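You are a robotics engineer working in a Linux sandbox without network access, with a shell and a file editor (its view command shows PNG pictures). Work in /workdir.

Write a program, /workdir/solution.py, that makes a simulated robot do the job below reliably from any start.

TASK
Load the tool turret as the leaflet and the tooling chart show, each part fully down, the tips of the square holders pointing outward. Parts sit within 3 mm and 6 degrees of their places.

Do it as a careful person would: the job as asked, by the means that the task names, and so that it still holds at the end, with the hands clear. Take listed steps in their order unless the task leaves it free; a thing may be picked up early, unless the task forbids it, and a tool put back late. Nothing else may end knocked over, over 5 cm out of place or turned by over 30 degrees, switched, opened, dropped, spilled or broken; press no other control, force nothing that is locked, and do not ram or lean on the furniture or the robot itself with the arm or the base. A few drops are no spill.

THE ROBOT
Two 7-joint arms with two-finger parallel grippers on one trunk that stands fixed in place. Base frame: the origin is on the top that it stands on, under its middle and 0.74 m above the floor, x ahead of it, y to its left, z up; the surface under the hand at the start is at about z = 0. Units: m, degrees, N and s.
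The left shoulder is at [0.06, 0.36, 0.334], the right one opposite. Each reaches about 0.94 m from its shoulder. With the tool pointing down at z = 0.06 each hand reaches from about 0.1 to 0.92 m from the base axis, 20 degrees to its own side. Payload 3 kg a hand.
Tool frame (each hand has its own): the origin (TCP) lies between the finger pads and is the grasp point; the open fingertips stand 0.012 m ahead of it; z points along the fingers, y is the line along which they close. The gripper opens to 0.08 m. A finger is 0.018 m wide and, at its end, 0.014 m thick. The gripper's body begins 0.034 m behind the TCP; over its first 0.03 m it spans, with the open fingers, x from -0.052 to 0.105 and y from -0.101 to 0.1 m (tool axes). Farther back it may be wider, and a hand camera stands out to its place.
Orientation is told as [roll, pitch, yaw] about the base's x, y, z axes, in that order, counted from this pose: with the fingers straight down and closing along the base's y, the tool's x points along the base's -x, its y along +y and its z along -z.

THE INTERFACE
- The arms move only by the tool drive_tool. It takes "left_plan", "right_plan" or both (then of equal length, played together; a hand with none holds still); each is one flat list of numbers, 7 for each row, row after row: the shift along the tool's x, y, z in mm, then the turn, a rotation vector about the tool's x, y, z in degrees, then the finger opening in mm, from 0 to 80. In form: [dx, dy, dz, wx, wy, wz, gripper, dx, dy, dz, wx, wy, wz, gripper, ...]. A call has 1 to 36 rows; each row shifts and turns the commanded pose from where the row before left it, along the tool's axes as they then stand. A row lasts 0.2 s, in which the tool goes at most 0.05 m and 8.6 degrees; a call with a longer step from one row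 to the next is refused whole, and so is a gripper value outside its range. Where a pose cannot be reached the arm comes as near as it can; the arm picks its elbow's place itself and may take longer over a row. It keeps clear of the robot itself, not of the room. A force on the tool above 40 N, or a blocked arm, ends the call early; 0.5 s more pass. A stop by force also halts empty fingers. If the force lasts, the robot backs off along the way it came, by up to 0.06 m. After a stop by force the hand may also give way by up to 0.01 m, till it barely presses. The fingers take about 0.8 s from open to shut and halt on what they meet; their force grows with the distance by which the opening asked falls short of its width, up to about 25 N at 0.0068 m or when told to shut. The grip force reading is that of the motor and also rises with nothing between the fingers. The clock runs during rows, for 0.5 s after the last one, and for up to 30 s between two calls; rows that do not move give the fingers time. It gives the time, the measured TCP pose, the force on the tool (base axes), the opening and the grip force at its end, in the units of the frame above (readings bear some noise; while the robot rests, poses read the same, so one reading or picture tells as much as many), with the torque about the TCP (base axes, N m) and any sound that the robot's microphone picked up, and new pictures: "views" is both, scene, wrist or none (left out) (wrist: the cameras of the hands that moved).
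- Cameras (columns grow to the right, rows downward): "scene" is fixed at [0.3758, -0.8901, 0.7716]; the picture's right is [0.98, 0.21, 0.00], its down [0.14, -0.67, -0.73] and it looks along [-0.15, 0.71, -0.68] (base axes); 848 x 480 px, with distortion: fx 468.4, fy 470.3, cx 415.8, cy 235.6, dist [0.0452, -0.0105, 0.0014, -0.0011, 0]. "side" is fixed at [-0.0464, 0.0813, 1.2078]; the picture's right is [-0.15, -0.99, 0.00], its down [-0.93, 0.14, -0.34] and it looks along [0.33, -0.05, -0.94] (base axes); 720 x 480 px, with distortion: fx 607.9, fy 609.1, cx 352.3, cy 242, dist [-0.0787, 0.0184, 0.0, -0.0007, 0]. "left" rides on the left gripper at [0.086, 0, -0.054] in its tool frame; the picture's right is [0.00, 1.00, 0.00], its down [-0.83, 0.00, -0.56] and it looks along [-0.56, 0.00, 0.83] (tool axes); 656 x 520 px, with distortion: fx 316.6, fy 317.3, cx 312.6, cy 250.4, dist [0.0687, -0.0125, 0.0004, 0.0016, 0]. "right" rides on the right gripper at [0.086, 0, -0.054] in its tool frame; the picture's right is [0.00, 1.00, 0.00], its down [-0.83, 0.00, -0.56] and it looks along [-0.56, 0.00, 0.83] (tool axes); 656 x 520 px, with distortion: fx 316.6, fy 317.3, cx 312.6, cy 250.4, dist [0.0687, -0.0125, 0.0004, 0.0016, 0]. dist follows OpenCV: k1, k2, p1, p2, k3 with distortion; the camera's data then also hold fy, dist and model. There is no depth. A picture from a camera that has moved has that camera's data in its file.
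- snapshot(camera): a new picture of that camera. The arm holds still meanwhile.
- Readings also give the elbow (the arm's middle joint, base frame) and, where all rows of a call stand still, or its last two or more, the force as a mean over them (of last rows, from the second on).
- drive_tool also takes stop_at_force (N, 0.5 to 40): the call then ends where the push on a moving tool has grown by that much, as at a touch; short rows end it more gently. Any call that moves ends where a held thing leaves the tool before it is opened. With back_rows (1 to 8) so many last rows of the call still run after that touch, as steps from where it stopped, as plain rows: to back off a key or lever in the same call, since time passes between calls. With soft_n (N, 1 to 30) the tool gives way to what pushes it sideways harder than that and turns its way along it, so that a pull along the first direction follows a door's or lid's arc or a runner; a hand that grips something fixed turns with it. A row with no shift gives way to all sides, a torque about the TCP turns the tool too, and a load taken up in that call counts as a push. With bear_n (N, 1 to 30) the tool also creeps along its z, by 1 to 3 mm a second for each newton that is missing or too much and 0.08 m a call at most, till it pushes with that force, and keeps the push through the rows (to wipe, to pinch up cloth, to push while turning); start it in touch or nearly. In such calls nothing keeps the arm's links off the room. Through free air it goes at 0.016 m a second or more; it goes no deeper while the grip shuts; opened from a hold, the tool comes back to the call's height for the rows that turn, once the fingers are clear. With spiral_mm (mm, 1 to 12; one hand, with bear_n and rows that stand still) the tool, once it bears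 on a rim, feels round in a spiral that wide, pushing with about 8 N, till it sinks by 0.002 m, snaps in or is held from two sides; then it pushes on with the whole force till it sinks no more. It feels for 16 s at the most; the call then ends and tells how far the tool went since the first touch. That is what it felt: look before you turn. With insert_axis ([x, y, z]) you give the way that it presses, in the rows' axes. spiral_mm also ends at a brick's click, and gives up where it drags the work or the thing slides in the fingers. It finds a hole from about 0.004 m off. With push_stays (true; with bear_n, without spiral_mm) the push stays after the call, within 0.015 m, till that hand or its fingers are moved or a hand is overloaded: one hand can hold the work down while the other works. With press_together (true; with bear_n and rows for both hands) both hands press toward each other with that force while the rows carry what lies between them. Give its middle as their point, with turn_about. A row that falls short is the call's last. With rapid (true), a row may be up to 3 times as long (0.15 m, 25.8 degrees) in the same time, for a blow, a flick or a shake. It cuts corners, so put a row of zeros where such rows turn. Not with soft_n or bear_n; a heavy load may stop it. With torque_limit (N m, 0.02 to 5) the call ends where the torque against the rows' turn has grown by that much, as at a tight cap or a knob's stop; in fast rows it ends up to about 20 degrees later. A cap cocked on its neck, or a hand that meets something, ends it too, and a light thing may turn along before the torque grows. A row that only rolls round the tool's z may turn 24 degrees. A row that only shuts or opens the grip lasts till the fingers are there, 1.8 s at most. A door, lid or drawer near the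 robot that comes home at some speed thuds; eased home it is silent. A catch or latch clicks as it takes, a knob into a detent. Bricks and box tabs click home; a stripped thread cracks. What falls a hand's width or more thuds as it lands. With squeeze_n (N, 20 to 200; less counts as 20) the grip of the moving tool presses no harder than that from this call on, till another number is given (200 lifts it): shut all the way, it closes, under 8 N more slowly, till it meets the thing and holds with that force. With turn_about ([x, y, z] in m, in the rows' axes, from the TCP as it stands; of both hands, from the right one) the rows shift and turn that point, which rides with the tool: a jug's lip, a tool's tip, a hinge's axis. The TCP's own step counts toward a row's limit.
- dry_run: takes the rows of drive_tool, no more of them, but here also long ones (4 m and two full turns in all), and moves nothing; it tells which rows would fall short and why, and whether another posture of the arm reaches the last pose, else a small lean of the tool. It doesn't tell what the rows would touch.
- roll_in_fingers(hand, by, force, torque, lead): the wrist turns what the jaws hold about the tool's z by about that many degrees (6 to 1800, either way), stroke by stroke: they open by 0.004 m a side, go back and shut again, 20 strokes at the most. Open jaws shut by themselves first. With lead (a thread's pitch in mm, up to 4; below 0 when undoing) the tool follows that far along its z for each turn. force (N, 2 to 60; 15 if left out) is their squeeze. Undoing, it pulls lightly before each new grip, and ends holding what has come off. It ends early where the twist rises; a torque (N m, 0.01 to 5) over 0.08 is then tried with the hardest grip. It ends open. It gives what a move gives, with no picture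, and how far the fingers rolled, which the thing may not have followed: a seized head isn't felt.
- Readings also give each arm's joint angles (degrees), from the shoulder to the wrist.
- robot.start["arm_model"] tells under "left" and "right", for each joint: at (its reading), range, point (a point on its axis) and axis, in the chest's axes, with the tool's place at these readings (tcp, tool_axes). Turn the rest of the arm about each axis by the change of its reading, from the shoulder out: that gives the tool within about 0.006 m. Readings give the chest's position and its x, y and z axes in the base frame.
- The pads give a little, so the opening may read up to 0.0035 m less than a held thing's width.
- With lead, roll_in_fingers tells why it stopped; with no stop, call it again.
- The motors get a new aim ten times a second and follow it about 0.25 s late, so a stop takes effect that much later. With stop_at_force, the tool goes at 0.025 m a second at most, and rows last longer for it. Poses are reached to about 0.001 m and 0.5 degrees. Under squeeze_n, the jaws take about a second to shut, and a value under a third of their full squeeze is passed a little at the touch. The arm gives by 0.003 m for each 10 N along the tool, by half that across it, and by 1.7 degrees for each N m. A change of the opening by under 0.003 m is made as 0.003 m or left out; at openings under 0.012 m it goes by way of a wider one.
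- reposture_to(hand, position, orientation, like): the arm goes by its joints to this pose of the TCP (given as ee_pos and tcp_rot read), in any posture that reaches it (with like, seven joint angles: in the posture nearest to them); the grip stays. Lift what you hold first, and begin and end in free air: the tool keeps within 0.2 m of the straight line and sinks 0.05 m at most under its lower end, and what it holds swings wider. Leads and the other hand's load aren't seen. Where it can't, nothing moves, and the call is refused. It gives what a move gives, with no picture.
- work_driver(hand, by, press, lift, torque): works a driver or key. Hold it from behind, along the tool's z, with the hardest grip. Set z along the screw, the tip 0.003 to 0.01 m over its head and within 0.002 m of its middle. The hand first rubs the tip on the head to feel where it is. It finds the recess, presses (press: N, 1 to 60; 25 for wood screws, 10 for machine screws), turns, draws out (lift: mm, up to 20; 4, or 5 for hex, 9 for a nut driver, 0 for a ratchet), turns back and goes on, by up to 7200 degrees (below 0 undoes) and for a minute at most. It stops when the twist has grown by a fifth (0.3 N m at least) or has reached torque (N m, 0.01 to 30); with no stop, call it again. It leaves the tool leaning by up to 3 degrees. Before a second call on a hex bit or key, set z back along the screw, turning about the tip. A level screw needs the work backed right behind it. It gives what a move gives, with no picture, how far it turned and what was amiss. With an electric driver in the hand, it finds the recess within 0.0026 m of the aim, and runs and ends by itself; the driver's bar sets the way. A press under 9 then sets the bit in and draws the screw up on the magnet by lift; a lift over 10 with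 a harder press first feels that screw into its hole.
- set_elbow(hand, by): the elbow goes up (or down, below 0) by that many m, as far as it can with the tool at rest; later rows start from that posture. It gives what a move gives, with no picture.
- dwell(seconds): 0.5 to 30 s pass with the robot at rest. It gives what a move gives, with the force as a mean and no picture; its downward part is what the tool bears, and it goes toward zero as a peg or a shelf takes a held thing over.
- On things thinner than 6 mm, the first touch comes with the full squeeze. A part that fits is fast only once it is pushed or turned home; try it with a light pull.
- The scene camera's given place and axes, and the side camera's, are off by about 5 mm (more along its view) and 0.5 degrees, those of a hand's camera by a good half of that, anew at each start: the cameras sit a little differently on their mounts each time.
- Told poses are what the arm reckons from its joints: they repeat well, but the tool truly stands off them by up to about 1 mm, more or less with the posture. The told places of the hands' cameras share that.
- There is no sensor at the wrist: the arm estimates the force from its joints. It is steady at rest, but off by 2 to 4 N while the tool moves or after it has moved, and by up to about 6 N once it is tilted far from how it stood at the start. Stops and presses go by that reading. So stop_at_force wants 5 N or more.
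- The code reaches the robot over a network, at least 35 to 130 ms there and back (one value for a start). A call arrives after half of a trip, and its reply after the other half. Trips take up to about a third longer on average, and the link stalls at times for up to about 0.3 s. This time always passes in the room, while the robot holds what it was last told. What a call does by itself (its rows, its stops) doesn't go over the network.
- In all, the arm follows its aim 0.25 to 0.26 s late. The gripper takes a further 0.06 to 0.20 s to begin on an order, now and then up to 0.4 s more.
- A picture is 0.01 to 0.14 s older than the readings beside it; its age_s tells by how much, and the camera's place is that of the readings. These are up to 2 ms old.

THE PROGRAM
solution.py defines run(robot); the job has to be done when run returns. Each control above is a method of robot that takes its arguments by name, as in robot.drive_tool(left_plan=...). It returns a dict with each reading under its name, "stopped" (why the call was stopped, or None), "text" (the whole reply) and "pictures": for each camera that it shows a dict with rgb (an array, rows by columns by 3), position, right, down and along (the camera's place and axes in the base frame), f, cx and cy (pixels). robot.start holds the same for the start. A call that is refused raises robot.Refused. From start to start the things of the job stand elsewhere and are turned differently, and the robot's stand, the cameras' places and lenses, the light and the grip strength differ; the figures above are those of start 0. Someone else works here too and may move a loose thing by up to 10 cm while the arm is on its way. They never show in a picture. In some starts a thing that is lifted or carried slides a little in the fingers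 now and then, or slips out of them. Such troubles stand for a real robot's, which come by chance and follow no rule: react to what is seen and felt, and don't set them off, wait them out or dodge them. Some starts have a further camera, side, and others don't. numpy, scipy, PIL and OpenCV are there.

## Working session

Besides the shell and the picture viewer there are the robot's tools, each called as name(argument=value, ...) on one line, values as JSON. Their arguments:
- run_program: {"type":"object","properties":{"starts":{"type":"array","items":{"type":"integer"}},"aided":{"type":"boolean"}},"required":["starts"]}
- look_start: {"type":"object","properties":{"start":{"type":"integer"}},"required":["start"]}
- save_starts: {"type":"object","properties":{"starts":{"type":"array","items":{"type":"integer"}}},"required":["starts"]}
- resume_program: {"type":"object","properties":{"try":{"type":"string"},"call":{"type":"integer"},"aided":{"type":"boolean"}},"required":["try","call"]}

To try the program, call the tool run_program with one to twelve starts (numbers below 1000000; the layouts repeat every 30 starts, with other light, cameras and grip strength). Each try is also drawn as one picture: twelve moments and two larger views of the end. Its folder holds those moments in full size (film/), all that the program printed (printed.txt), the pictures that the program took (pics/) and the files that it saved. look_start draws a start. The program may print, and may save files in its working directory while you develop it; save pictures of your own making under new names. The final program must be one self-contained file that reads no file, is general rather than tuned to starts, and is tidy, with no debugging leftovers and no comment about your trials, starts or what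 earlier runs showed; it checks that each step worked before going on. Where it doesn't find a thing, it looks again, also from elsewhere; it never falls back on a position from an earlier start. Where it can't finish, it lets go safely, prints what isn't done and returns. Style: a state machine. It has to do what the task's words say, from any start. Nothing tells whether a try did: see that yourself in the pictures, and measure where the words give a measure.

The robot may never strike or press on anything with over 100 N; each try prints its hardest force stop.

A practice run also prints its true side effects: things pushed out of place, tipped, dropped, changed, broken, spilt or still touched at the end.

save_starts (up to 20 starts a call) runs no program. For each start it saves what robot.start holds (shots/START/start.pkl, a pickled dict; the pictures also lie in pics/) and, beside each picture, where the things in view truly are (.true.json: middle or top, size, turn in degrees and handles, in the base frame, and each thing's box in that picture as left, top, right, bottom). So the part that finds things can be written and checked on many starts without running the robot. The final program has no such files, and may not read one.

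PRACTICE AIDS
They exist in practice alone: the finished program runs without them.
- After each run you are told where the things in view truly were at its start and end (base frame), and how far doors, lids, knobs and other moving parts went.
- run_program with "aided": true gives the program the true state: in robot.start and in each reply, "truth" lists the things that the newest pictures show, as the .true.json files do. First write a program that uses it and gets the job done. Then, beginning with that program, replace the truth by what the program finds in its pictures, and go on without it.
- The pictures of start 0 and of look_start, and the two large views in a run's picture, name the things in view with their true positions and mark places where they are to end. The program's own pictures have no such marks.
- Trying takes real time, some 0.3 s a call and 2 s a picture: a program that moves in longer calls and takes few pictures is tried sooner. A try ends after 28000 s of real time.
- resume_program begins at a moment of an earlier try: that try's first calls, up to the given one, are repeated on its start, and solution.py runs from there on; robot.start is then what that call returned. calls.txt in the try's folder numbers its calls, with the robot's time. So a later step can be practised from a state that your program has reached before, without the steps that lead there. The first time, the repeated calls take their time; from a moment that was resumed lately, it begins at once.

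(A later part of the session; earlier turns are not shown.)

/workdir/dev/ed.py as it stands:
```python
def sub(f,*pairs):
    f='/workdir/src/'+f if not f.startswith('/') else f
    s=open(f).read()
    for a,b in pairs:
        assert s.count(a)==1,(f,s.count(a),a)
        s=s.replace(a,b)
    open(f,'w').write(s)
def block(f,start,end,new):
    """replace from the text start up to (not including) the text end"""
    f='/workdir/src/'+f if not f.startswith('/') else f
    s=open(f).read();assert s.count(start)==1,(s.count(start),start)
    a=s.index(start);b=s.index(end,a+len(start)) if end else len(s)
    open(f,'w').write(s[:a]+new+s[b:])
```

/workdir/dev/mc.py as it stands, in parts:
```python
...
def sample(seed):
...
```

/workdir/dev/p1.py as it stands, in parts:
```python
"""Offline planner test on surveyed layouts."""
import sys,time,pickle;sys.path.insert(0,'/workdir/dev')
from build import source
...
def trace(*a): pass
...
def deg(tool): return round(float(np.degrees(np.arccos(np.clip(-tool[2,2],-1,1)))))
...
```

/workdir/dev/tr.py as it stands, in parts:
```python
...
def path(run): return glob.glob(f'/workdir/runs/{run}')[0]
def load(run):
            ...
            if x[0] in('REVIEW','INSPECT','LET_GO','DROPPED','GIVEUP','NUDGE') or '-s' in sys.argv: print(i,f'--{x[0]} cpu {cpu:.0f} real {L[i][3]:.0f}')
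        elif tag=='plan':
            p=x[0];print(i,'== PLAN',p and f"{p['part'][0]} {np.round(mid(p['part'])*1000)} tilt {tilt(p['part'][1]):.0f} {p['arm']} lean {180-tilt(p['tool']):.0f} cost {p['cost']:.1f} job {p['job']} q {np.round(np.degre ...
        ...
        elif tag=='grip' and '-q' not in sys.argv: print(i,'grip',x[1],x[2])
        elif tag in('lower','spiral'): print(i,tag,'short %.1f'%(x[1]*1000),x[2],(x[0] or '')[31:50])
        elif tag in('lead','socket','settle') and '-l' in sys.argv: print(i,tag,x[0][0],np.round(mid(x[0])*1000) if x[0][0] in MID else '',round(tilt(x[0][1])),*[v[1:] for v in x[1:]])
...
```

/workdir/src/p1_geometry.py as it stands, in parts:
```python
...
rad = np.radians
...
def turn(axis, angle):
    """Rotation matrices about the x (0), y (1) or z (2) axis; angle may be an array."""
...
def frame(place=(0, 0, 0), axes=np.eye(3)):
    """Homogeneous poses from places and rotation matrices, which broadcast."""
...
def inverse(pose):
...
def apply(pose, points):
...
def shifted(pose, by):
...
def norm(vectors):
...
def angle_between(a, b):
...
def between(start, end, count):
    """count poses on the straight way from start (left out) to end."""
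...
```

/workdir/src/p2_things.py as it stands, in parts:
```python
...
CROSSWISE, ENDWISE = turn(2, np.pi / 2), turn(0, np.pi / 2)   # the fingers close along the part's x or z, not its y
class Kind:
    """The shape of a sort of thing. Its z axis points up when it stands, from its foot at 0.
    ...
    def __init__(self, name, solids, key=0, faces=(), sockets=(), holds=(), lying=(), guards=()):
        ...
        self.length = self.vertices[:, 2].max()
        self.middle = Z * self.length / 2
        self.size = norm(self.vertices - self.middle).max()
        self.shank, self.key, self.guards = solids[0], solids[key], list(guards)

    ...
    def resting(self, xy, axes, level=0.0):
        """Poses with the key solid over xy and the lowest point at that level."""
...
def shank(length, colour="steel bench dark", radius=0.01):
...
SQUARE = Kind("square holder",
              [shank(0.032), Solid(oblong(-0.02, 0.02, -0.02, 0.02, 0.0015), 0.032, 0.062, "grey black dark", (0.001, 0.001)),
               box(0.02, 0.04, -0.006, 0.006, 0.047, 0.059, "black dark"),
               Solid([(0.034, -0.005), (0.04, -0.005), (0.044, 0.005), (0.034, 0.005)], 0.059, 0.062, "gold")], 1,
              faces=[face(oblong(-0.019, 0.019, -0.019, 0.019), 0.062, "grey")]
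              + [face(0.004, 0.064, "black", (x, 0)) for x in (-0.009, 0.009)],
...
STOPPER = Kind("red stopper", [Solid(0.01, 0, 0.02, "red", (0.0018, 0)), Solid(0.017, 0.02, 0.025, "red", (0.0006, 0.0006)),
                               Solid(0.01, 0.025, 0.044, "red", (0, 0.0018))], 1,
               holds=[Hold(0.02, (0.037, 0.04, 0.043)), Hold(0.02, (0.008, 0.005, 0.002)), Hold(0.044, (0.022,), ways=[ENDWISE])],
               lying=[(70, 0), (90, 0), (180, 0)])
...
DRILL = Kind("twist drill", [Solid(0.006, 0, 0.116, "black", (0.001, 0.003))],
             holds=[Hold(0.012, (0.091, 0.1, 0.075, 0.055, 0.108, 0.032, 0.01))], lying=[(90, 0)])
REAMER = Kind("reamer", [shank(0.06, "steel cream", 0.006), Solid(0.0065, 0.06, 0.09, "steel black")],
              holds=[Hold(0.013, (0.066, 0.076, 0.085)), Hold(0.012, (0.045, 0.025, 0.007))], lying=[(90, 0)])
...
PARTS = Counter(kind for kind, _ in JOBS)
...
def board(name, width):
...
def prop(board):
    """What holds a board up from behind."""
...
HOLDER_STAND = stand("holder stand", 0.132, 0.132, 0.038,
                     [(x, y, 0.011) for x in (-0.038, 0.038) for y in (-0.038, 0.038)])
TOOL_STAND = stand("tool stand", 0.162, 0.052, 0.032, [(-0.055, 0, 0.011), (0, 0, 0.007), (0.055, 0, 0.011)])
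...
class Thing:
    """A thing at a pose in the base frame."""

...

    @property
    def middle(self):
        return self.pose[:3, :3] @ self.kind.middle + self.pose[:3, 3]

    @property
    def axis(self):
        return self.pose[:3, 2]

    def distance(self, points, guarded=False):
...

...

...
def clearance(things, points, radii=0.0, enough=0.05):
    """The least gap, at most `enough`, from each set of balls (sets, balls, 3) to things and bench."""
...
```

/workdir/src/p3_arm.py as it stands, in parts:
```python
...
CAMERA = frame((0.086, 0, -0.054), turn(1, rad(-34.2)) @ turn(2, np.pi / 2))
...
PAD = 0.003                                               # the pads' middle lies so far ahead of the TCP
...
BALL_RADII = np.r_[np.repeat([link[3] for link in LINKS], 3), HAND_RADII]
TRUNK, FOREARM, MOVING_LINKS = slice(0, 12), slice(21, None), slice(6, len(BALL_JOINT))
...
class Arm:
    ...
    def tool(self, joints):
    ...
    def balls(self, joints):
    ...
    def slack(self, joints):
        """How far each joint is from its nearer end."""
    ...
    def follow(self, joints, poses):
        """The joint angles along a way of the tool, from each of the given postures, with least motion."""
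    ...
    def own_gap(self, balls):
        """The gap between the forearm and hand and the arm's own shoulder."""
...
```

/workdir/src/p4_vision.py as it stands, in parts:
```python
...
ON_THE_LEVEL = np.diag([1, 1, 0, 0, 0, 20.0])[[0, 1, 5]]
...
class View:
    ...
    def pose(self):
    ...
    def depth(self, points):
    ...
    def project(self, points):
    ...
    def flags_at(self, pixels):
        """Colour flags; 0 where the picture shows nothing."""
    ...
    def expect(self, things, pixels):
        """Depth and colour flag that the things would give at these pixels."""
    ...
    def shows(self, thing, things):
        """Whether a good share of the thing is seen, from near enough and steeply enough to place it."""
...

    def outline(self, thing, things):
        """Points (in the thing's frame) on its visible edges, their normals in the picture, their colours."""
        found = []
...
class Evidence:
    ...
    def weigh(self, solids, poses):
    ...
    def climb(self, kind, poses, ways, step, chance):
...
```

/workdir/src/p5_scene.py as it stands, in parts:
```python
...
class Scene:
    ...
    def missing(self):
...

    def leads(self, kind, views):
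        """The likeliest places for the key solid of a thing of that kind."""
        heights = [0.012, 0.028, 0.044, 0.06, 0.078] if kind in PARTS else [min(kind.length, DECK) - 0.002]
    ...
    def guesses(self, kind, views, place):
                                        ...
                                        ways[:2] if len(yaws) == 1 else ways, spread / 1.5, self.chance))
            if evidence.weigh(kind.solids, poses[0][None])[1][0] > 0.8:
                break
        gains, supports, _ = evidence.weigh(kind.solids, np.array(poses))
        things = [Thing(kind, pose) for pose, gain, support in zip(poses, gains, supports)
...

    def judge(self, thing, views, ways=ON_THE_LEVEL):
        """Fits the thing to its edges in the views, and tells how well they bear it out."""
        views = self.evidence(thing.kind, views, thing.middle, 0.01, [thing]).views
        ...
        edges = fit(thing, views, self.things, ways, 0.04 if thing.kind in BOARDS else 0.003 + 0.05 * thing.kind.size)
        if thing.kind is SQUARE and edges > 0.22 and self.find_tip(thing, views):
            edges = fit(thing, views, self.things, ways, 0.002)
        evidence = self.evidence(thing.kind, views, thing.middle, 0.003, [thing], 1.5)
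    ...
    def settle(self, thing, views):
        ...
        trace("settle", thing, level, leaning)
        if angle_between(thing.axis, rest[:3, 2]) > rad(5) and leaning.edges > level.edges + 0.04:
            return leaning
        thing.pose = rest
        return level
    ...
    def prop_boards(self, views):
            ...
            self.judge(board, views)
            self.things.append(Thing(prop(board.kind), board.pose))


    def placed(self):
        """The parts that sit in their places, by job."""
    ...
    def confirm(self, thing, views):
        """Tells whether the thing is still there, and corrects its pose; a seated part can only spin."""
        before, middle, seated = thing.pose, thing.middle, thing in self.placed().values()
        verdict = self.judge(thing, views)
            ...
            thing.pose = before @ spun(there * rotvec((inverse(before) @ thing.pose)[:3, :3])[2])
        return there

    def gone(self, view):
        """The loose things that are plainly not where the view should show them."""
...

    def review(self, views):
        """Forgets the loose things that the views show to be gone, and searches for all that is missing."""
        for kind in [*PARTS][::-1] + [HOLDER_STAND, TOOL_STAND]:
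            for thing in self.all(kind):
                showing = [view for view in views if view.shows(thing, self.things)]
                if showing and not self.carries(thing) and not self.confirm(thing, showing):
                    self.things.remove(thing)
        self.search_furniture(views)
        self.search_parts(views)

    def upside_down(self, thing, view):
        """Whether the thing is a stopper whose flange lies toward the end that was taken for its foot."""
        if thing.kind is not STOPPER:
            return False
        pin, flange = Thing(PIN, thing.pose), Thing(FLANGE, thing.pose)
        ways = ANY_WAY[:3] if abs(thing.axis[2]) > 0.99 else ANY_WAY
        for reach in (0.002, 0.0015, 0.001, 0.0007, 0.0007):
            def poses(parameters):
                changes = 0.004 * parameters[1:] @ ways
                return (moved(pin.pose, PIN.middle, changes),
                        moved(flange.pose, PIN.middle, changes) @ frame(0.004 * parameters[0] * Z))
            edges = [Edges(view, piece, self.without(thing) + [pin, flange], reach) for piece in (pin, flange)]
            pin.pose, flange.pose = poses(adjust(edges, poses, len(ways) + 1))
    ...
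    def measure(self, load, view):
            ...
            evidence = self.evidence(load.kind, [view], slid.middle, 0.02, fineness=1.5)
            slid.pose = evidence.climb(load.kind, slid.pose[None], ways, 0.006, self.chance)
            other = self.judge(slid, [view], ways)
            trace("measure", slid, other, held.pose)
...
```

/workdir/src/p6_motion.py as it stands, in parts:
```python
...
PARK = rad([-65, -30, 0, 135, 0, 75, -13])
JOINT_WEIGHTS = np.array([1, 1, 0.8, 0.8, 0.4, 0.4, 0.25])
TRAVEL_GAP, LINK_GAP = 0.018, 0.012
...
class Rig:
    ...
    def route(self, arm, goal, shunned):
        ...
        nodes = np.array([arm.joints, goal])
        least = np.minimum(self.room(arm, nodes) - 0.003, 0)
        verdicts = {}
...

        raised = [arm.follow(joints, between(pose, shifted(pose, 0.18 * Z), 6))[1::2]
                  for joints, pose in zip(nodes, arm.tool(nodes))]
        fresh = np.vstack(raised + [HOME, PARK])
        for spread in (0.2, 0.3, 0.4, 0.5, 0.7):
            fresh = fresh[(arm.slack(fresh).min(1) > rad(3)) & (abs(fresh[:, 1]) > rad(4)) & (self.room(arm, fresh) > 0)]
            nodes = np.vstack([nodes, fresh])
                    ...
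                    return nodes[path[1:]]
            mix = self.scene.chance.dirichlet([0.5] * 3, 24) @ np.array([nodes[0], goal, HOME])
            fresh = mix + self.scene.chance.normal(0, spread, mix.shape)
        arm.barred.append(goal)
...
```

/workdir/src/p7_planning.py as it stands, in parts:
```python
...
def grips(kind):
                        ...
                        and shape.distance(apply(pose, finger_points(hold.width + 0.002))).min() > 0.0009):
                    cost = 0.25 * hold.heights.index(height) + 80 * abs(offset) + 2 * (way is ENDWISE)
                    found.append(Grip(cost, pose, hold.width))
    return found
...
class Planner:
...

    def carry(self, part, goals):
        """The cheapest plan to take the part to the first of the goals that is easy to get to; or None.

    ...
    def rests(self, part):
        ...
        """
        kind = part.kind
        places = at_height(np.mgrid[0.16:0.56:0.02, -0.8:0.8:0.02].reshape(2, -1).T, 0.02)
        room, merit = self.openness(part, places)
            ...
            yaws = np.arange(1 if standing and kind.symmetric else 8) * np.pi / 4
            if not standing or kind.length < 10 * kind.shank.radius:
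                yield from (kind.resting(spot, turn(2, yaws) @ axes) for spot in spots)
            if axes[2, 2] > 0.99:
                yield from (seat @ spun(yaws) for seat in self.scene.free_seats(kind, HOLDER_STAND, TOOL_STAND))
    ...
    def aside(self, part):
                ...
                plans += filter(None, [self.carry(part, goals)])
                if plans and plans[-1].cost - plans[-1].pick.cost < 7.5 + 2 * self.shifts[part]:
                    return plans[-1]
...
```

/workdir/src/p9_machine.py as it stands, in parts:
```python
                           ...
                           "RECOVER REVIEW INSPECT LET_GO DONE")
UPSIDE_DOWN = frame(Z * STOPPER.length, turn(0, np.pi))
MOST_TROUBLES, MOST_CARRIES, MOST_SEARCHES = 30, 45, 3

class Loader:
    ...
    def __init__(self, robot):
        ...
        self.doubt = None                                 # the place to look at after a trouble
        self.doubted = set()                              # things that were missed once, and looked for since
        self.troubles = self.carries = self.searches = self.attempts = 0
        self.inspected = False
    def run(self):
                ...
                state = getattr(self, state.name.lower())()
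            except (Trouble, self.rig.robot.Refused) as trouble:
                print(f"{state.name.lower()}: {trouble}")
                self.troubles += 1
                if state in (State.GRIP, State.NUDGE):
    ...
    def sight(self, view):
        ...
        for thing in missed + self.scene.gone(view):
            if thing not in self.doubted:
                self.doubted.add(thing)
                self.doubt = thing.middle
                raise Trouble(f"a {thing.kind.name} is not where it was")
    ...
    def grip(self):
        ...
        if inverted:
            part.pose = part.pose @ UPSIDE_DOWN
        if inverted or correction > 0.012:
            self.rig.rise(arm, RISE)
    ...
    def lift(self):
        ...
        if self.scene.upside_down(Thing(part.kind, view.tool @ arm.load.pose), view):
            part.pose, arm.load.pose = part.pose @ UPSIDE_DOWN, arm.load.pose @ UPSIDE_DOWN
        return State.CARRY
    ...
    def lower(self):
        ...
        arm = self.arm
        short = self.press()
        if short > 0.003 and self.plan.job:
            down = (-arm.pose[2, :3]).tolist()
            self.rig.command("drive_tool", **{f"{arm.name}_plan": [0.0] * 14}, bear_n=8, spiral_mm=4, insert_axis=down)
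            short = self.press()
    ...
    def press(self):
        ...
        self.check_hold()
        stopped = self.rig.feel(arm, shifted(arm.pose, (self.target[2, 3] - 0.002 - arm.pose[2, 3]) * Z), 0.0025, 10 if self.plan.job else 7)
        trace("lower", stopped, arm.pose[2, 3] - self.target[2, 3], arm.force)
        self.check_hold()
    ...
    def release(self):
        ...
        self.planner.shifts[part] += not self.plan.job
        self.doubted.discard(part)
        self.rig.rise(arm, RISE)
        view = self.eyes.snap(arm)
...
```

```bash
cd /workdir; rm -rf /tmp/src_bak3; cp -r src /tmp/src_bak3; cat > /tmp/e.py <<'E'
import sys;sys.path.insert(0,'/workdir/dev')
from ed import *
sub('p2_things.py',
("""        self.middle = Z * self.length / 2
""","""        self.middle = Z * self.length / 2
        self.end_for_end = frame(Z * self.length, turn(0, np.pi))
"""))
sub('p4_vision.py',
("""    def outline(self, thing, things):
""",'''    def roughness(self, rod, low, high, things):
        """How far the rod's shading between two heights departs from a plain one's; nan where it is hidden."""
        x, y, _ = apply(inverse(rod.pose), self.pose[None, :3, 3])[0]
        across, heights = np.mgrid[-0.7:0.7:9j, low:high:16j].reshape(2, -1)
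        points = apply(rod.pose, turn(2, across + np.arctan2(y, x))[:, :, 0] * rod.kind.shank.radius + heights[:, None] * Z)
        pixels = self.project(points)
        seen = (self.flags_at(pixels) > 0) & (self.expect(things, pixels)[0] > self.depth(points) - 0.002)
        if seen.mean() < 0.9:
            return np.nan
        light = np.log(ndimage.map_coordinates(self.shades[..., 0], pixels[seen].T[::-1], order=1) + 0.05)
        plain = np.c_[across ** 0, across, across ** 2, heights, heights * across][seen]
        return abs(light - plain @ np.linalg.lstsq(plain, light, rcond=None)[0]).mean()

    def outline(self, thing, things):
'''))
sub('p5_scene.py',
("""    @property
    def convincing(self):
""","""    @property
    def certain(self):
        return self.match > 0.7 and self.edges > 0.5

    @property
    def convincing(self):
"""),
("""            if evidence.weigh(kind.solids, poses[0][None])[1][0] > 0.8:
                break
""",""),
("""    def judge(self, thing, views, ways=ON_THE_LEVEL):
""",'''    def find_flutes(self, tool, views):
        """Turns a drill or reamer end for end if its flutes plainly show at the foot; tells whether it did."""
        others, top = self.without(tool), tool.kind.length
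        inverted = np.nansum([view.roughness(tool, 0.004, 0.03, others) - view.roughness(tool, top - 0.03, top - 0.004, others)
                              for view in views]) > 0.04
        if inverted:
            tool.pose = tool.pose @ tool.kind.end_for_end
        return inverted

    def judge(self, thing, views, ways=ON_THE_LEVEL):
'''),
("""        if thing.kind is SQUARE and edges > 0.22 and self.find_tip(thing, views):
""","""        orient = {SQUARE: self.find_tip, DRILL: self.find_flutes, REAMER: self.find_flutes}.get(thing.kind)
        if orient and edges > 0.22 and orient(thing, views):
"""),
("""        if angle_between(thing.axis, rest[:3, 2]) > rad(5) and leaning.edges > level.edges + 0.04:
            return leaning
""","""        points = apply(thing.pose, thing.kind.surface)
        sunk = -min([points[:, 2].min()] + [other.distance(points).min() for other in self.without(thing)])
        if angle_between(thing.axis, rest[:3, 2]) > rad(5) and leaning.edges > level.edges + 0.04 and sunk < 0.004:
            return leaning
"""),
('''        """Tells whether the thing is still there, and corrects its pose; a seated part can only spin."""
''','''        """The verdict on the thing if it is still there, else None; corrects its pose, or only its spin if it is seated."""
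'''),
("""        return there

    def gone""","""        return verdict if there else None

    def gone"""),
)
block('p5_scene.py','    def review(self, views):','    def upside_down','''    def review(self, views):
        """Forgets the loose things that the views show to be gone, and searches for all that is missing.

        A part outside a socket that is borne out only poorly is searched for afresh, as it may have tipped over.
        """
        unsure = []
        for kind in [*PARTS][::-1] + [HOLDER_STAND, TOOL_STAND]:
            for thing in self.all(kind):
                showing = [view for view in views if view.shows(thing, self.things)]
                if showing and not self.carries(thing):
                    verdict = self.confirm(thing, showing)
                    if verdict and kind in PARTS and not verdict.certain and not self.socketed(thing.pose):
                        unsure.append(thing)
                    if not verdict or thing in unsure:
                        self.things.remove(thing)
        self.search_furniture(views)
        self.search_parts(views)
        for thing in unsure:
            if self.missing()[thing.kind] and not self.overlaps(thing):
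                self.things.append(thing)

''')
sub('p5_scene.py',
("""    def leads(self, kind, views):
""",'''    def socketed(self, pose):
        """Whether a part at that pose has its foot down in the turret, a stand or a part on them."""
        return pose[2, 2] > 0.99 and self.level(pose[:3, 3]) > 0

    def leads(self, kind, views):
'''),
("""            slid.pose = evidence.climb(load.kind, slid.pose[None], ways, 0.006, self.chance)
""","""            pads = view.tool @ frame(PAD * Z)
            swung = pads @ frame(axes=turn(1, rad(np.arange(-90, 91, 15)))) @ inverse(pads) @ slid.pose
            slid.pose = evidence.climb(load.kind, swung, ways, 0.006, self.chance)
"""),
("""        self.things.append(Thing(prop(board.kind), board.pose))


""","""        self.things.append(Thing(prop(board.kind), board.pose))

""") if False else ("""board.pose))


    def placed""","""board.pose))

    def placed"""),
)
sub('p7_planning.py',
("""                    cost = 0.25 * hold.heights.index(height) + 80 * abs(offset) + 2 * (way is ENDWISE)
""","""                    sight = (pose @ CAMERA)[:3, 3] - pose[:3, 3]
                    end_on = abs(sight[2]) > 0.9 * norm(sight)
                    cost = 0.25 * hold.heights.index(height) + 80 * abs(offset) + 2 * (way is ENDWISE) + 1.5 * end_on
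"""))
sub('p9_machine.py',
("""UPSIDE_DOWN = frame(Z * STOPPER.length, turn(0, np.pi))
""",""),
("part.pose = part.pose @ UPSIDE_DOWN\n","part.pose = part.pose @ STOPPER.end_for_end\n"),
("part.pose, arm.load.pose = part.pose @ UPSIDE_DOWN, arm.load.pose @ UPSIDE_DOWN","part.pose, arm.load.pose = part.pose @ STOPPER.end_for_end, arm.load.pose @ STOPPER.end_for_end"),
("""        self.doubted = set()                              # things that were missed once, and looked for since
""","""        self.doubted = []                                 # places where a thing was missed, and looked for since
"""),
("""            if thing not in self.doubted:
                self.doubted.add(thing)
""","""            if all(norm(thing.middle - place) > 0.006 for place in self.doubted):
                self.doubted.append(thing.middle)
"""),
("""        self.doubted.discard(part)
""",""),
("""        if short > 0.003 and self.plan.job:
            down""","""        if short > 0.003 and self.scene.socketed(self.plan.goal):
            down"""),
("""            short = self.press()
        if short > 0.003 and self.attempts < 7:
            raise Trouble(f"the {arm.load.kind.name} stops {short * 1000:.0f} mm short")
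""","""            short = self.press()
            if short > 0.003 and self.attempts < 7:
                raise Trouble(f"the {arm.load.kind.name} stops {short * 1000:.0f} mm short")
"""),
("""        stopped = self.rig.feel(arm, shifted(arm.pose, (self.target[2, 3] - 0.002 - arm.pose[2, 3]) * Z), 0.0025, 10 if self.plan.job else 7)
        trace("lower", stopped, arm.pose""","""        self.rig.feel(arm, shifted(arm.pose, (self.target[2, 3] - 0.002 - arm.pose[2, 3]) * Z), 0.0025, 10 if self.plan.job else 7)
        trace("lower", None, arm.pose"""),
)
E
python /tmp/e.py; cd dev; cat > /tmp/q.py <<'E'
import sys;sys.path.insert(0,'/workdir/dev')
from p1 import *
for k in PARTS:
    G=grips(k);e=[g for g in G if abs(((g.pose@CAMERA)[:3,3]-g.pose[:3,3])[2])>0.9*0.1015]
    print(k.name,len(G),len(e),sorted({round(np.degrees(np.arccos(-g.pose[2,2]))) for g in e}))
E
python /tmp/q.py
```

```text
square holder 572 134 [45, 60, 75, 105, 120, 135]
red stopper 217 62 [45, 60, 75, 105, 120, 135]
round holder 273 85 [45, 60, 75, 105, 120, 135]
sleeve 267 78 [45, 60, 75, 105, 120, 135]
stock stop 269 84 [45, 60, 75, 105, 120, 135]
boring bar 258 90 [45, 60, 75, 105, 120, 135]
reamer 257 89 [45, 60, 75, 105, 120, 135]
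twist drill 275 91 [45, 60, 75, 105, 120, 135]
```

```bash
cd /workdir; cat > /tmp/e.py <<'E'
import sys;sys.path.insert(0,'/workdir/dev')
from ed import *
sub('p7_planning.py',
("end_on = abs(sight[2]) > 0.9 * norm(sight)","end_on = kind.length > 0.08 and abs(sight[2]) > 0.9 * norm(sight)"),
("""    def carry(self, part, goals):
""",'''    def handy(self, part, things):
        """Whether a part that lies among these things is easy to stand up."""
        return any(stance.cost < 4.5 for _, grip in ranked(part.kind, part.pose, np.eye(4))[:4]
                   for stance in self.picks(part, grip, things).values())

    def carry(self, part, goals):
'''),
("""        kind = part.kind
        places = at_height""","""        kind, things = part.kind, self.scene.without(part)
        places = at_height"""),
("""            if not standing or kind.length < 10 * kind.shank.radius:
                yield from (kind.resting(spot, turn(2, yaws) @ axes) for spot in spots)
""","""            goals = [kind.resting(spot, turn(2, yaws) @ axes) for spot in spots]
            if not standing:
                yield from filter(len, (poses[[self.handy(Thing(kind, pose), things) for pose in poses]] for poses in goals))
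            if not standing or kind.length < 10 * kind.shank.radius:
                yield from goals
"""),
("if plans and plans[-1].cost - plans[-1].pick.cost < 7.5 + 2 * self.shifts[part]:","if plans and plans[-1].cost < HARD + self.shifts[part]:"),
)
E
python /tmp/e.py; cd dev; export OMP_NUM_THREADS=1 OPENBLAS_NUM_THREADS=1; (timeout 560 python mc.py 0 30 > /tmp/mc0.txt 2>&1 &); timeout 560 python mc.py 30 60 > /tmp/mc1.txt 2>&1; sleep 5; cat /tmp/mc0.txt /tmp/mc1.txt | cut -c1-230
```

```text
ok   0 boring bar [371. 375.] tilt 90 [('holder stand', 17), ('tool stand', 5)] 3s borR0/90:7.7
ok   1 round holder [501. -25.] tilt 90 [('turret', 11), ('leaflet', 9), ('prop', 16)] 10s [rouL15/15:3.2w20>90] rou
ok   2 boring bar [387.  57.] tilt 90 [('holder stand', 13)] 7s [borL30/30:15.5w20>90] borL45/45:5.8
ok   3 boring bar [435. 124.] tilt 90 [('holder stand', 1)] 2s borR0/90:8.9
FAIL 4 stock stop [ -37. -102.] tilt 83 [('camera mast', 20)] 54s !no free way for the left arm !no free way for the left arm !no free way for the left arm !no free way for the left arm !no free way for the left arm !no free way f
ok   5 sleeve [131. -45.] tilt 81 [] 3s sleL21/60:7.2
ok   6 round holder [451. 342.] tilt 90 [('turret', 30)] 4s rouL47/45:6.0
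ok   7 twist drill [327. 140.] tilt 90 [('turret', 0)] 8s [PUSHR0:[-15   3]>90] twiR30/60:6.6
ok   8 stock stop [ 417. -510.] tilt 83 [] 2s stoR23/60:3.8
ok   9 round holder [ 466. -260.] tilt 90 [] 6s rouL33/60:10.7
ok   10 stock stop [ 465. -428.] tilt 83 [('tooling chart', 10), ('prop', 17)] 7s [stoR31/7:7.4w68>83] stoR8/75:4.9
ok   11 square holder [ 476. -252.] tilt 90 [('turret', 2), ('leaflet', 23), ('prop', 30)] 27s [rou>0] [PUSHR0:[  0 -12]>90] [squ>90] squR30/60:9.2
ok   12 sleeve [ 129. -760.] tilt 180 [] 13s [sleR30/39:2.5w20>111] sleR36/75:11.0
ok   13 reamer [ 334. -372.] tilt 90 [('turret', 23), ('holder stand', 0)] 8s [PUSHR20:[ 5 -8]>90] [reaR0/90:9.0>0] rea
ok   14 red stopper [214. 112.] tilt 90 [('turret', 1)] 15s [rou>0] [redL15/20:10.1w44>70] red
ok   15 twist drill [339. 144.] tilt 90 [('turret', 1)] 8s [PUSHR0:[-15   3]>90] twiR30/60:6.7
ok   16 round holder [265.  34.] tilt 90 [('turret', 15)] 6s rouR33/60:8.3
ok   17 stock stop [146.  81.] tilt 83 [] 9s [stoR7/7:5.8w68>83] stoL23/60:4.3
ok   18 reamer [322.  33.] tilt 90 [('holder stand', 1)] 5s [reaL0/0:14.2>90] reaL30/60:7.7
FAIL 19 sleeve [171. 118.] tilt 81 [('turret', 33)] 8s TROUBLE no set down 3
ok   20 reamer [ 254. -544.] tilt 90 [('tool stand', 2)] 5s [reaR30/30:6.0w12>90] reaR30/60:9.8
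ok   21 round holder [110. -89.] tilt 90 [] 6s rouL30/60:5.5
ok   22 stock stop [  90. -458.] tilt 83 [("arm's foot", 0)] 7s [stoR54/30:19.6>0] sto
ok   23 square holder [84. 32.] tilt 90 [('camera mast', 13)] 7s [squL15/15:6.7>90] [squL30/60:5.9>0] squ
ok   24 round holder [225.  46.] tilt 0 [] 2s rou
FAIL 25 round holder [145. -17.] tilt 90 [('turret', 0), ('square holder', 33)] 22s [PUSHL0:[-2  1]>90] STUCK
ok   26 reamer [ 384. -460.] tilt 90 [('holder stand', 14)] 8s [PUSHR20:[ 3 -4]>90] [reaR0/90:9.1>0] rea
ok   27 square holder [356. -62.] tilt 90 [('turret', 2), ('holder stand', 40)] 4s squL30/60:10.8
ok   28 sleeve [ 76. 673.] tilt 81 [] 6s sleL36/45:7.4
ok   29 twist drill [350. 250.] tilt 90 [('holder stand', 1), ('tool stand', 6)] 2s twiL30/60:6.8
ok   30 square holder [ 375. -216.] tilt 90 [('holder stand', 34)] 6s [squL15/75:8.2w12>0] squ
ok   31 round holder [471. -81.] tilt 90 [('turret', 0), ('round holder', 28)] 11s [rou>90] rouL30/60:5.2
ok   32 reamer [ 320. -583.] tilt 90 [('holder stand', 33), ('tool stand', 0)] 10s [PUSHR20:[15 -3]>90] [reaR0/0:4.6w12>90] reaR30/60:6.3
ok   33 reamer [ 357. -473.] tilt 90 [('holder stand', 25), ('tool stand', 0)] 13s [PUSHR20:[-2  1]>90] [PUSHR20:[12 -1]>90] [reaR0/0:4.5w12>90] reaR30/60:5.6
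ok   34 square holder [199. 503.] tilt 90 [] 12s [squL30/30:3.3w20>90] squL45/45:9.4
ok   35 square holder [163. -85.] tilt 90 [('holder stand', 0), ('sleeve', 4)] 11s [squL15/75:8.1>0] squ
FAIL 36 round holder [168. 251.] tilt 90 [('turret', 19)] 11s STUCK
ok   37 red stopper [ 437. -233.] tilt 70 [] 4s redR5/75:7.7
ok   38 red stopper [196. 172.] tilt 90 [('holder stand', 30)] 17s [red>70] red
ok   39 twist drill [373. 260.] tilt 90 [('holder stand', 2)] 10s [PUSHL0:[1 2]>90] [PUSHR0:[ 3 -4]>90] twiR0/90:9.7
ok   40 round holder [ 410. -225.] tilt 90 [('turret', 6), ('round holder', 27)] 7s [rouR15/15:5.2w68>90] rouR30/60:4.8
ok   41 sleeve [ 161. -696.] tilt 180 [] 24s [sleR45/24:2.5w20>111] [sle>81] sleR36/45:6.1
ok   42 square holder [ 248. -724.] tilt 90 [] 4s [squR30/60:5.2>0] squ
ok   43 round holder [ 160. -598.] tilt 90 [] 5s rouR15/75:7.9
ok   44 sleeve [342. 221.] tilt 81 [('holder stand', 9)] 9s [sleL9/9:3.2w20>81] sleL36/45:6.0
FAIL 45 reamer [452. -60.] tilt 90 [('turret', 0), ('leaflet', 29), ('round holder', 24), ('prop', 36)] 5s STUCK
ok   46 round holder [ 199. -108.] tilt 180 [('turret', 8), ('square holder', 7)] 13s [rouL45/45:5.8w20!!>90] rouL30/60:5.0
ok   47 square holder [184. 548.] tilt 90 [('holder stand', 16)] 12s [squ>90] [squL45/45:6.9>0] squ
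ok   48 square holder [117. 557.] tilt 90 [('holder stand', 29)] 22s [squL15/15:5.4w20>90] [squL15/75:6.6>0] squL15/15:5.7
ok   49 square holder [322. -34.] tilt 90 [('turret', 0)] 9s [squL0/0:6.1w12>90] squL30/60:8.5
ok   50 stock stop [ 435. -274.] tilt 83 [('leaflet', 37)] 4s stoL17/90:10.3
ok   51 round holder [382. -29.] tilt 180 [('holder stand', 1)] 11s [rouL45/45:4.4w20>90] rouL45/45:6.2
ok   52 twist drill [325. 253.] tilt 90 [('holder stand', 3), ('tool stand', 38)] 6s [PUSHR0:[ 5 -1]>90] twiL30/60:6.2
ok   53 stock stop [ 273. -492.] tilt 83 [] 2s sto
ok   54 round holder [ 171. -138.] tilt 90 [('turret', 34)] 12s [rou>90] rou
ok   55 twist drill [306. 446.] tilt 90 [('holder stand', 12), ('tool stand', 14)] 9s [PUSHL20:[15 -3]>90] twiR30/60:6.9
FAIL 56 round holder [ 163. -350.] tilt 90 [("arm's foot", 1)] 9s STUCK
ok   57 square holder [ 372. -101.] tilt 180 [('holder stand', 1)] 10s [squL45/45:6.2w20>90] squL30/60:7.2
ok   58 round holder [499. 305.] tilt 90 [('leaflet', 35)] 10s [rouL15/15:14.9w68>90] rouL30/60:5.3
ok   59 boring bar [406. 233.] tilt 90 [('holder stand', 33), ('tool stand', 1)] 4s borR0/90:6.7
```

```bash
cd /workdir/dev; export OMP_NUM_THREADS=1 OPENBLAS_NUM_THREADS=1; python top.py 4 19 25 36 45 56
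```

```text
(no output)
```

View /workdir/view/a.png

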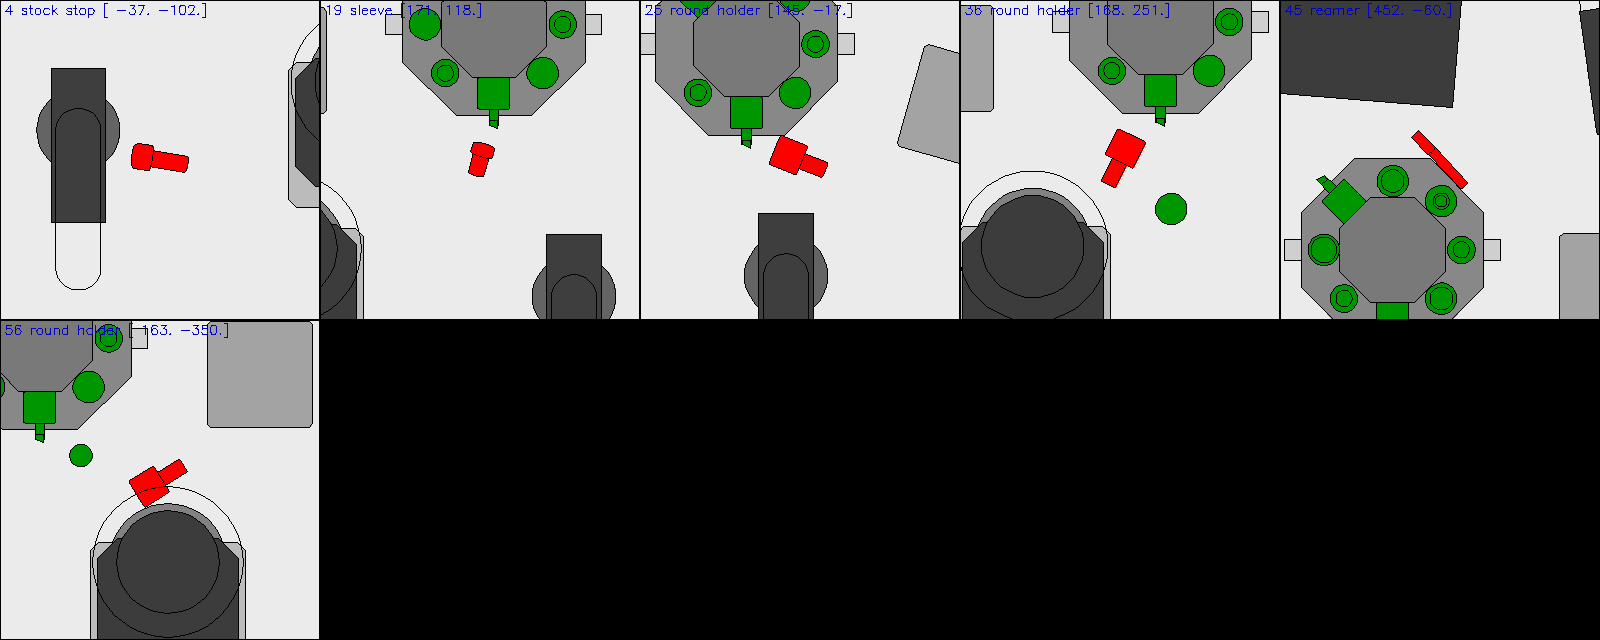

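```bash
cd /workdir/dev; export OMP_NUM_THREADS=1 OPENBLAS_NUM_THREADS=1; cat > /tmp/q.py <<'E'
import sys;sys.path.insert(0,'/workdir/dev')
from mc import *
rig,pl,part,job,g=sample(19)
others=[p for p in rig.scene.all(part.kind) if p is not part and p not in rig.scene.placed().values()]
for o in others: o.kind=Kind('x',o.kind.solids)
plan=pl.next_carry([job],rig.scene.placed());arm=plan.arm
print(plan.cost,arm.name,np.degrees(plan.pick.hover),deg(plan.pick.tool),plan.job)
rig.park(rig.other(arm));rig.set_fingers(arm,plan.width+0.012);rig.travel(arm,plan.pick.hover);rig.glide(arm,plan.pick.tool)
arm.opening=plan.width;rig.scene.things.remove(part);arm.load=Thing(part.kind,inverse(plan.pick.tool)@part.pose)
rig.set_fingers(arm,plan.width);rig.glide(arm,shifted(arm.pose,RISE*Z))
print(np.degrees(arm.joints),rig.room(arm,arm.joints[None]))
up=arm.follow(arm.joints,between(arm.pose,shifted(arm.pose,0.18*Z),6));print(np.degrees(up).round(),rig.room(arm,up),np.degrees(arm.slack(up).min(1)))
for k in range(3):
    end=pl.set_down(arm,plan.goal);print(end.cost,np.degrees(end.hover).round(),rig.room(arm,end.hover[None]),deg(end.tool))
    up=arm.follow(end.hover,between(arm.tool(end.hover),shifted(arm.tool(end.hover),0.18*Z),6));print(rig.room(arm,up),np.degrees(arm.slack(up).min(1)))
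    try: print(np.degrees(rig.route(arm,end.hover,[])).round());break
    except NoWay as e: print(e)
E
python /tmp/q.py
```

```text
6.0392902891377185 left [ 97.851   7.281 -16.019 154.906 156.397 -15.567 -92.027] 9 None
[ 95.741   7.159 -13.501 155.081 155.041 -15.633 -90.345] [0.003]
[[  92.    1.  -12.  155.  158.  -21.  -95.]
 [  92.   -4.  -12.  154.  160.  -27.  -99.]
 [  91.   -9.  -12.  154.  161.  -32. -102.]
 [  92.  -13.  -12.  152.  162.  -38. -103.]
 [  92.  -17.  -13.  150.  163.  -43. -105.]
 [  92.  -20.  -13.  148.  163.  -48. -106.]] [0.01 0.01 0.01 0.01 0.01 0.01] [  6.146   3.956   0.946  -4.508  -9.865 -15.08 ]
0.9801556841943049 [ -11.   19.  -10.  133.   11.   38. -166.] [0.01] 9
[0.01 0.01 0.01 0.01 0.01 0.01] [40.884 41.138 41.821 42.927 44.447 46.372]
no free way for the left arm
1.0089292870851538 [ -29.   16.    5.  139.   14.   30. -126.] [0.01] 9
[0.01 0.01 0.01 0.01 0.01 0.01] [34.917 35.105 35.73  36.785 38.26  40.145]
no free way for the left arm
1.0384563431372176 [ -3.  13. -13. 146. -17.  20.  90.] [0.01] 9
[0.01 0.01 0.01 0.01 0.01 0.01] [27.655 27.724 28.255 29.241 30.668 32.522]
no free way for the left arm
```

```bash
cd /workdir; cat > /tmp/e.py <<'E'
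import sys;sys.path.insert(0,'/workdir/dev')
from ed import *
sub('p6_motion.py',
("""        fresh = np.vstack(raised + [HOME, PARK])
        for spread in (0.2, 0.3, 0.4, 0.5, 0.7):
""","""        unfolded = [np.r_[joints[0], UNFOLDED, wrist] for joints in nodes for wrist in (joints[4:], HOME[4:])]
        fresh = np.vstack(raised + unfolded + [HOME, PARK])
        for spread in (0.2, 0.3, 0.4, 0.5, 0.6, 0.7):
"""),
("""            mix = self.scene.chance.dirichlet([0.5] * 3, 24) @ np.array([nodes[0], goal, HOME])
""","""            mix = self.scene.chance.dirichlet([0.3] * 5, 24) @ np.array([nodes[0], goal, HOME, *unfolded[::2]])
"""),
("""JOINT_WEIGHTS =""","""UNFOLDED = rad([-15, 0, 110])                             # joints 2 to 4 where the wrist has room to turn over
JOINT_WEIGHTS ="""))
E
python /tmp/e.py; cd dev; export OMP_NUM_THREADS=1 OPENBLAS_NUM_THREADS=1; python /tmp/q.py | tail -8; timeout 300 python mc.py 19 46 4 | cut -c1-250
```

```text
1.0089292870851538 [ -29.   16.    5.  139.   14.   30. -126.] [0.01] 9
[0.01 0.01 0.01 0.01 0.01 0.01] [34.917 35.105 35.73  36.785 38.26  40.145]
no free way for the left arm
1.0384563431372176 [ -3.  13. -13. 146. -17.  20.  90.] [0.01] 9
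[0.01 0.01 0.01 0.01 0.01 0.01] [27.655 27.724 28.255 29.241 30.668 32.522]
[[ 58.  -6.  23. 168. 140.  -4. -25.]
 [ 55. -11.  -2. 164.  65. -12. -15.]
 [ -3.  13. -13. 146. -17.  20.  90.]]
ok   19 sleeve [171. 118.] tilt 81 [('turret', 33)] 12s [sleL9/9:6.0w20!!>81] sle
ok   46 round holder [ 199. -108.] tilt 180 [('turret', 8), ('square holder', 7)] 14s [rouL45/45:5.8w20>90] rouL30/60:5.0
FAIL 4 stock stop [ -37. -102.] tilt 83 [('camera mast', 20)] 61s !no free way for the left arm !no free way for the left arm !no free way for the left arm !no free way for the left arm !no free way for the left arm !no free way for the left arm !no 
```

```bash
cd /workdir/dev; export OMP_NUM_THREADS=1 OPENBLAS_NUM_THREADS=1; cat >> /tmp/q.py <<'E'
q=arm.joints
for wrist in (q[4:],HOME[4:]):
    u=np.r_[q[0],UNFOLDED,wrist];way=np.linspace(q,u,12);print(np.degrees(u).round(),rig.room(arm,way),arm.tool(u)[:3,3])
    b=arm.balls(way);print(' own',arm.own_gap(b),'links',clearance(rig.scene.things,b[:,MOVING_LINKS],BALL_RADII[MOVING_LINKS],0.08))
E
python /tmp/q.py | tail -4
```

```text
[ 96. -15.   0. 110. 155. -16. -90.] [ 0.003  0.009  0.01   0.01   0.008  0.01   0.01   0.01  -0.003 -0.027 -0.04  -0.052] [ 0.064 -0.195  0.567]
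 own [0.086 0.117 0.145 0.174 0.194 0.2   0.206 0.211 0.216 0.221 0.225 0.229] links [0.069 0.063 0.062 0.064 0.067 0.07  0.072 0.073 0.072 0.069 0.065 0.061]
[ 96. -15.   0. 110.  -1.  67. -13.] [ 0.003  0.01   0.01   0.01   0.01   0.008 -0.019 -0.051 -0.068 -0.071 -0.05  -0.032] [ 0.009 -0.173  0.54 ]
 own [0.086 0.14  0.176 0.201 0.209 0.215 0.219 0.221 0.222 0.222 0.22  0.219] links [ 0.069  0.063  0.062  0.064  0.067  0.07   0.069  0.047  0.024  0.004 -0.011 -0.017]
```

```bash
cd /workdir; cat > /tmp/e.py <<'E'
import sys;sys.path.insert(0,'/workdir/dev')
from ed import *
sub('p6_motion.py',
("""        unfolded = [np.r_[joints[0], UNFOLDED, wrist] for joints in nodes for wrist in (joints[4:], HOME[4:])]
        fresh = np.vstack(raised + unfolded + [HOME, PARK])
""","""        unfolded = [np.r_[share * joints[0], UNFOLDED, joints[4:]] for share in (0, 0.6, 1) for joints in nodes]
        fresh = np.vstack(raised + unfolded + [HOME, PARK])
"""),
("*unfolded[::2]])","*unfolded[:2]])"))
E
python /tmp/e.py; cd dev; export OMP_NUM_THREADS=1 OPENBLAS_NUM_THREADS=1; sed -i '/^q=arm.joints/,$d' /tmp/q.py; python /tmp/q.py | tail -8; timeout 300 python mc.py 19 46 46 | cut -c1-250
```

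```text
[0.01 0.01 0.01 0.01 0.01 0.01] [40.884 41.138 41.821 42.927 44.447 46.372]
no free way for the left arm
1.0089292870851538 [ -29.   16.    5.  139.   14.   30. -126.] [0.01] 9
[0.01 0.01 0.01 0.01 0.01 0.01] [34.917 35.105 35.73  36.785 38.26  40.145]
no free way for the left arm
1.0384563431372176 [ -3.  13. -13. 146. -17.  20.  90.] [0.01] 9
[0.01 0.01 0.01 0.01 0.01 0.01] [27.655 27.724 28.255 29.241 30.668 32.522]
no free way for the left arm
FAIL 19 sleeve [171. 118.] tilt 81 [('turret', 33)] 8s TROUBLE no set down 3
ok   46 round holder [ 199. -108.] tilt 180 [('turret', 8), ('square holder', 7)] 13s [rouL45/45:5.8w20>90] rouL30/60:5.0
ok   46 round holder [ 199. -108.] tilt 180 [('turret', 8), ('square holder', 7)] 13s [rouL45/45:5.8w20>90] rouL30/60:5.0
```

```bash
cd /workdir/dev; export OMP_NUM_THREADS=1 OPENBLAS_NUM_THREADS=1; cat >> /tmp/q.py <<'E'
q=arm.joints
for sh in (0,0.6):
    u=np.r_[sh*q[0],UNFOLDED,q[4:]]
    for a,b in((q,u),(u,HOME),(u,PARK),(u,end.hover),(u,np.r_[u[:4],end.hover[4:]])):
        way=np.linspace(a,b,12);print(np.degrees(b).round(),rig.room(arm,way),arm.tool(b)[:3,3])
print(np.degrees(rig.other(arm).joints))
E
python /tmp/q.py | tail -11
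```

```text
[  0. -15.   0. 110. 155. -16. -90.] [ 0.003 -0.006  0.01   0.01   0.01   0.01   0.01   0.01   0.01   0.01   0.01   0.01 ] [0.611 0.419 0.567]
[-12. -33.  -2. 146.  -1.  67. -13.] [0.01 0.01 0.01 0.01 0.01 0.01 0.01 0.01 0.01 0.01 0.01 0.01] [0.42  0.451 0.363]
[-65. -30.   0. 135.   0.  75. -13.] [0.01 0.01 0.01 0.01 0.01 0.01 0.01 0.01 0.01 0.01 0.01 0.01] [0.226 0.717 0.422]
[ -3.  13. -13. 146. -17.  20.  90.] [0.01 0.01 0.01 0.01 0.01 0.01 0.01 0.01 0.01 0.01 0.01 0.01] [0.5   0.495 0.093]
[  0. -15.   0. 110. -17.  20.  90.] [0.01 0.01 0.01 0.01 0.01 0.01 0.01 0.01 0.01 0.01 0.01 0.01] [0.672 0.356 0.702]
[ 57. -15.   0. 110. 155. -16. -90.] [0.003 0.002 0.01  0.01  0.01  0.01  0.01  0.01  0.01  0.01  0.01  0.01 ] [ 0.407 -0.073  0.567]
[-12. -33.  -2. 146.  -1.  67. -13.] [0.01 0.01 0.01 0.01 0.01 0.01 0.01 0.01 0.01 0.01 0.01 0.01] [0.42  0.451 0.363]
[-65. -30.   0. 135.   0.  75. -13.] [0.01 0.01 0.01 0.01 0.01 0.01 0.01 0.01 0.01 0.01 0.01 0.01] [0.226 0.717 0.422]
[ -3.  13. -13. 146. -17.  20.  90.] [ 0.01   0.01   0.01   0.01   0.01   0.01   0.01   0.01   0.006 -0.002  0.01   0.01 ] [0.5   0.495 0.093]
[ 57. -15.   0. 110. -17.  20.  90.] [0.01 0.01 0.01 0.01 0.01 0.01 0.01 0.01 0.01 0.01 0.01 0.01] [ 0.386 -0.158  0.702]
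[-65. -30.   0. 135.   0.  75. -13.]
```

```bash
cd /workdir; cat > /tmp/e.py <<'E'
import sys;sys.path.insert(0,'/workdir/dev')
from ed import *
sub('p6_motion.py',
("least = np.minimum(self.room(arm, nodes) - 0.003, 0)","least = np.minimum(self.room(arm, nodes) - 0.006, 0)"),
("between(pose, shifted(pose, 0.18 * Z), 6))[1::2]","between(pose, shifted(pose, 0.18 * Z), 6))[[0, 1, 3, 5]]"),
("(abs(fresh[:, 1]) > rad(4))","(abs(fresh[:, 1]) > rad(3))"))
E
python /tmp/e.py; cd dev; export OMP_NUM_THREADS=1 OPENBLAS_NUM_THREADS=1; sed -i '/^q=arm.joints/,$d' /tmp/q.py; python /tmp/q.py | tail -8; timeout 300 python mc.py 19 46 46 | cut -c1-250
```

```text
 [  92.  -13.  -12.  152.  162.  -38. -103.]
 [  92.  -17.  -13.  150.  163.  -43. -105.]
 [  92.  -20.  -13.  148.  163.  -48. -106.]] [0.01 0.01 0.01 0.01 0.01 0.01] [  6.146   3.956   0.946  -4.508  -9.865 -15.08 ]
0.9801556841943049 [ -11.   19.  -10.  133.   11.   38. -166.] [0.01] 9
[0.01 0.01 0.01 0.01 0.01 0.01] [40.884 41.138 41.821 42.927 44.447 46.372]
[[  92.   -4.  -12.  154.  160.  -27.  -99.]
 [ -10.   11.  -12.  133.    8.   45. -163.]
 [ -11.   19.  -10.  133.   11.   38. -166.]]
ok   19 sleeve [171. 118.] tilt 81 [('turret', 33)] 10s [sleL9/9:6.0w20>81] sleL6/75:5.0
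ok   46 round holder [ 199. -108.] tilt 180 [('turret', 8), ('square holder', 7)] 13s [rouL45/45:5.8w20>90] rouL30/60:5.0
ok   46 round holder [ 199. -108.] tilt 180 [('turret', 8), ('square holder', 7)] 12s [rouL45/45:5.8w20>90] rouL30/60:5.0
```

```bash
cd /workdir; cat > /tmp/e.py <<'E'
import sys;sys.path.insert(0,'/workdir/dev')
from ed import *
sub('p9_machine.py',
("""            except (Trouble, self.rig.robot.Refused) as trouble:
                print(f"{state.name.lower()}: {trouble}")
""","""            except (Trouble, self.rig.robot.Refused, ValueError, LookupError, cv2.error) as trouble:
                print(f"{state.name.lower()}: {trouble}")
                trace("trouble", type(trouble).__name__, str(trouble), __import__("traceback").format_exc())
"""))
sub('/workdir/dev/tr.py',
("""        elif tag=='plan':""","""        elif tag=='trouble': print(i,'!! TROUBLE',x[1] if x[0] in('Trouble','NoWay') else x[2][-900:])
        elif tag=='plan':"""),
("elif tag in('lower','spiral'): print","elif tag in('lower','spiral') and ('-q' not in sys.argv or x[1]>0.0012): print"))
E
python /tmp/e.py; python dev/build.py dev
```

```text
2117 lines
```

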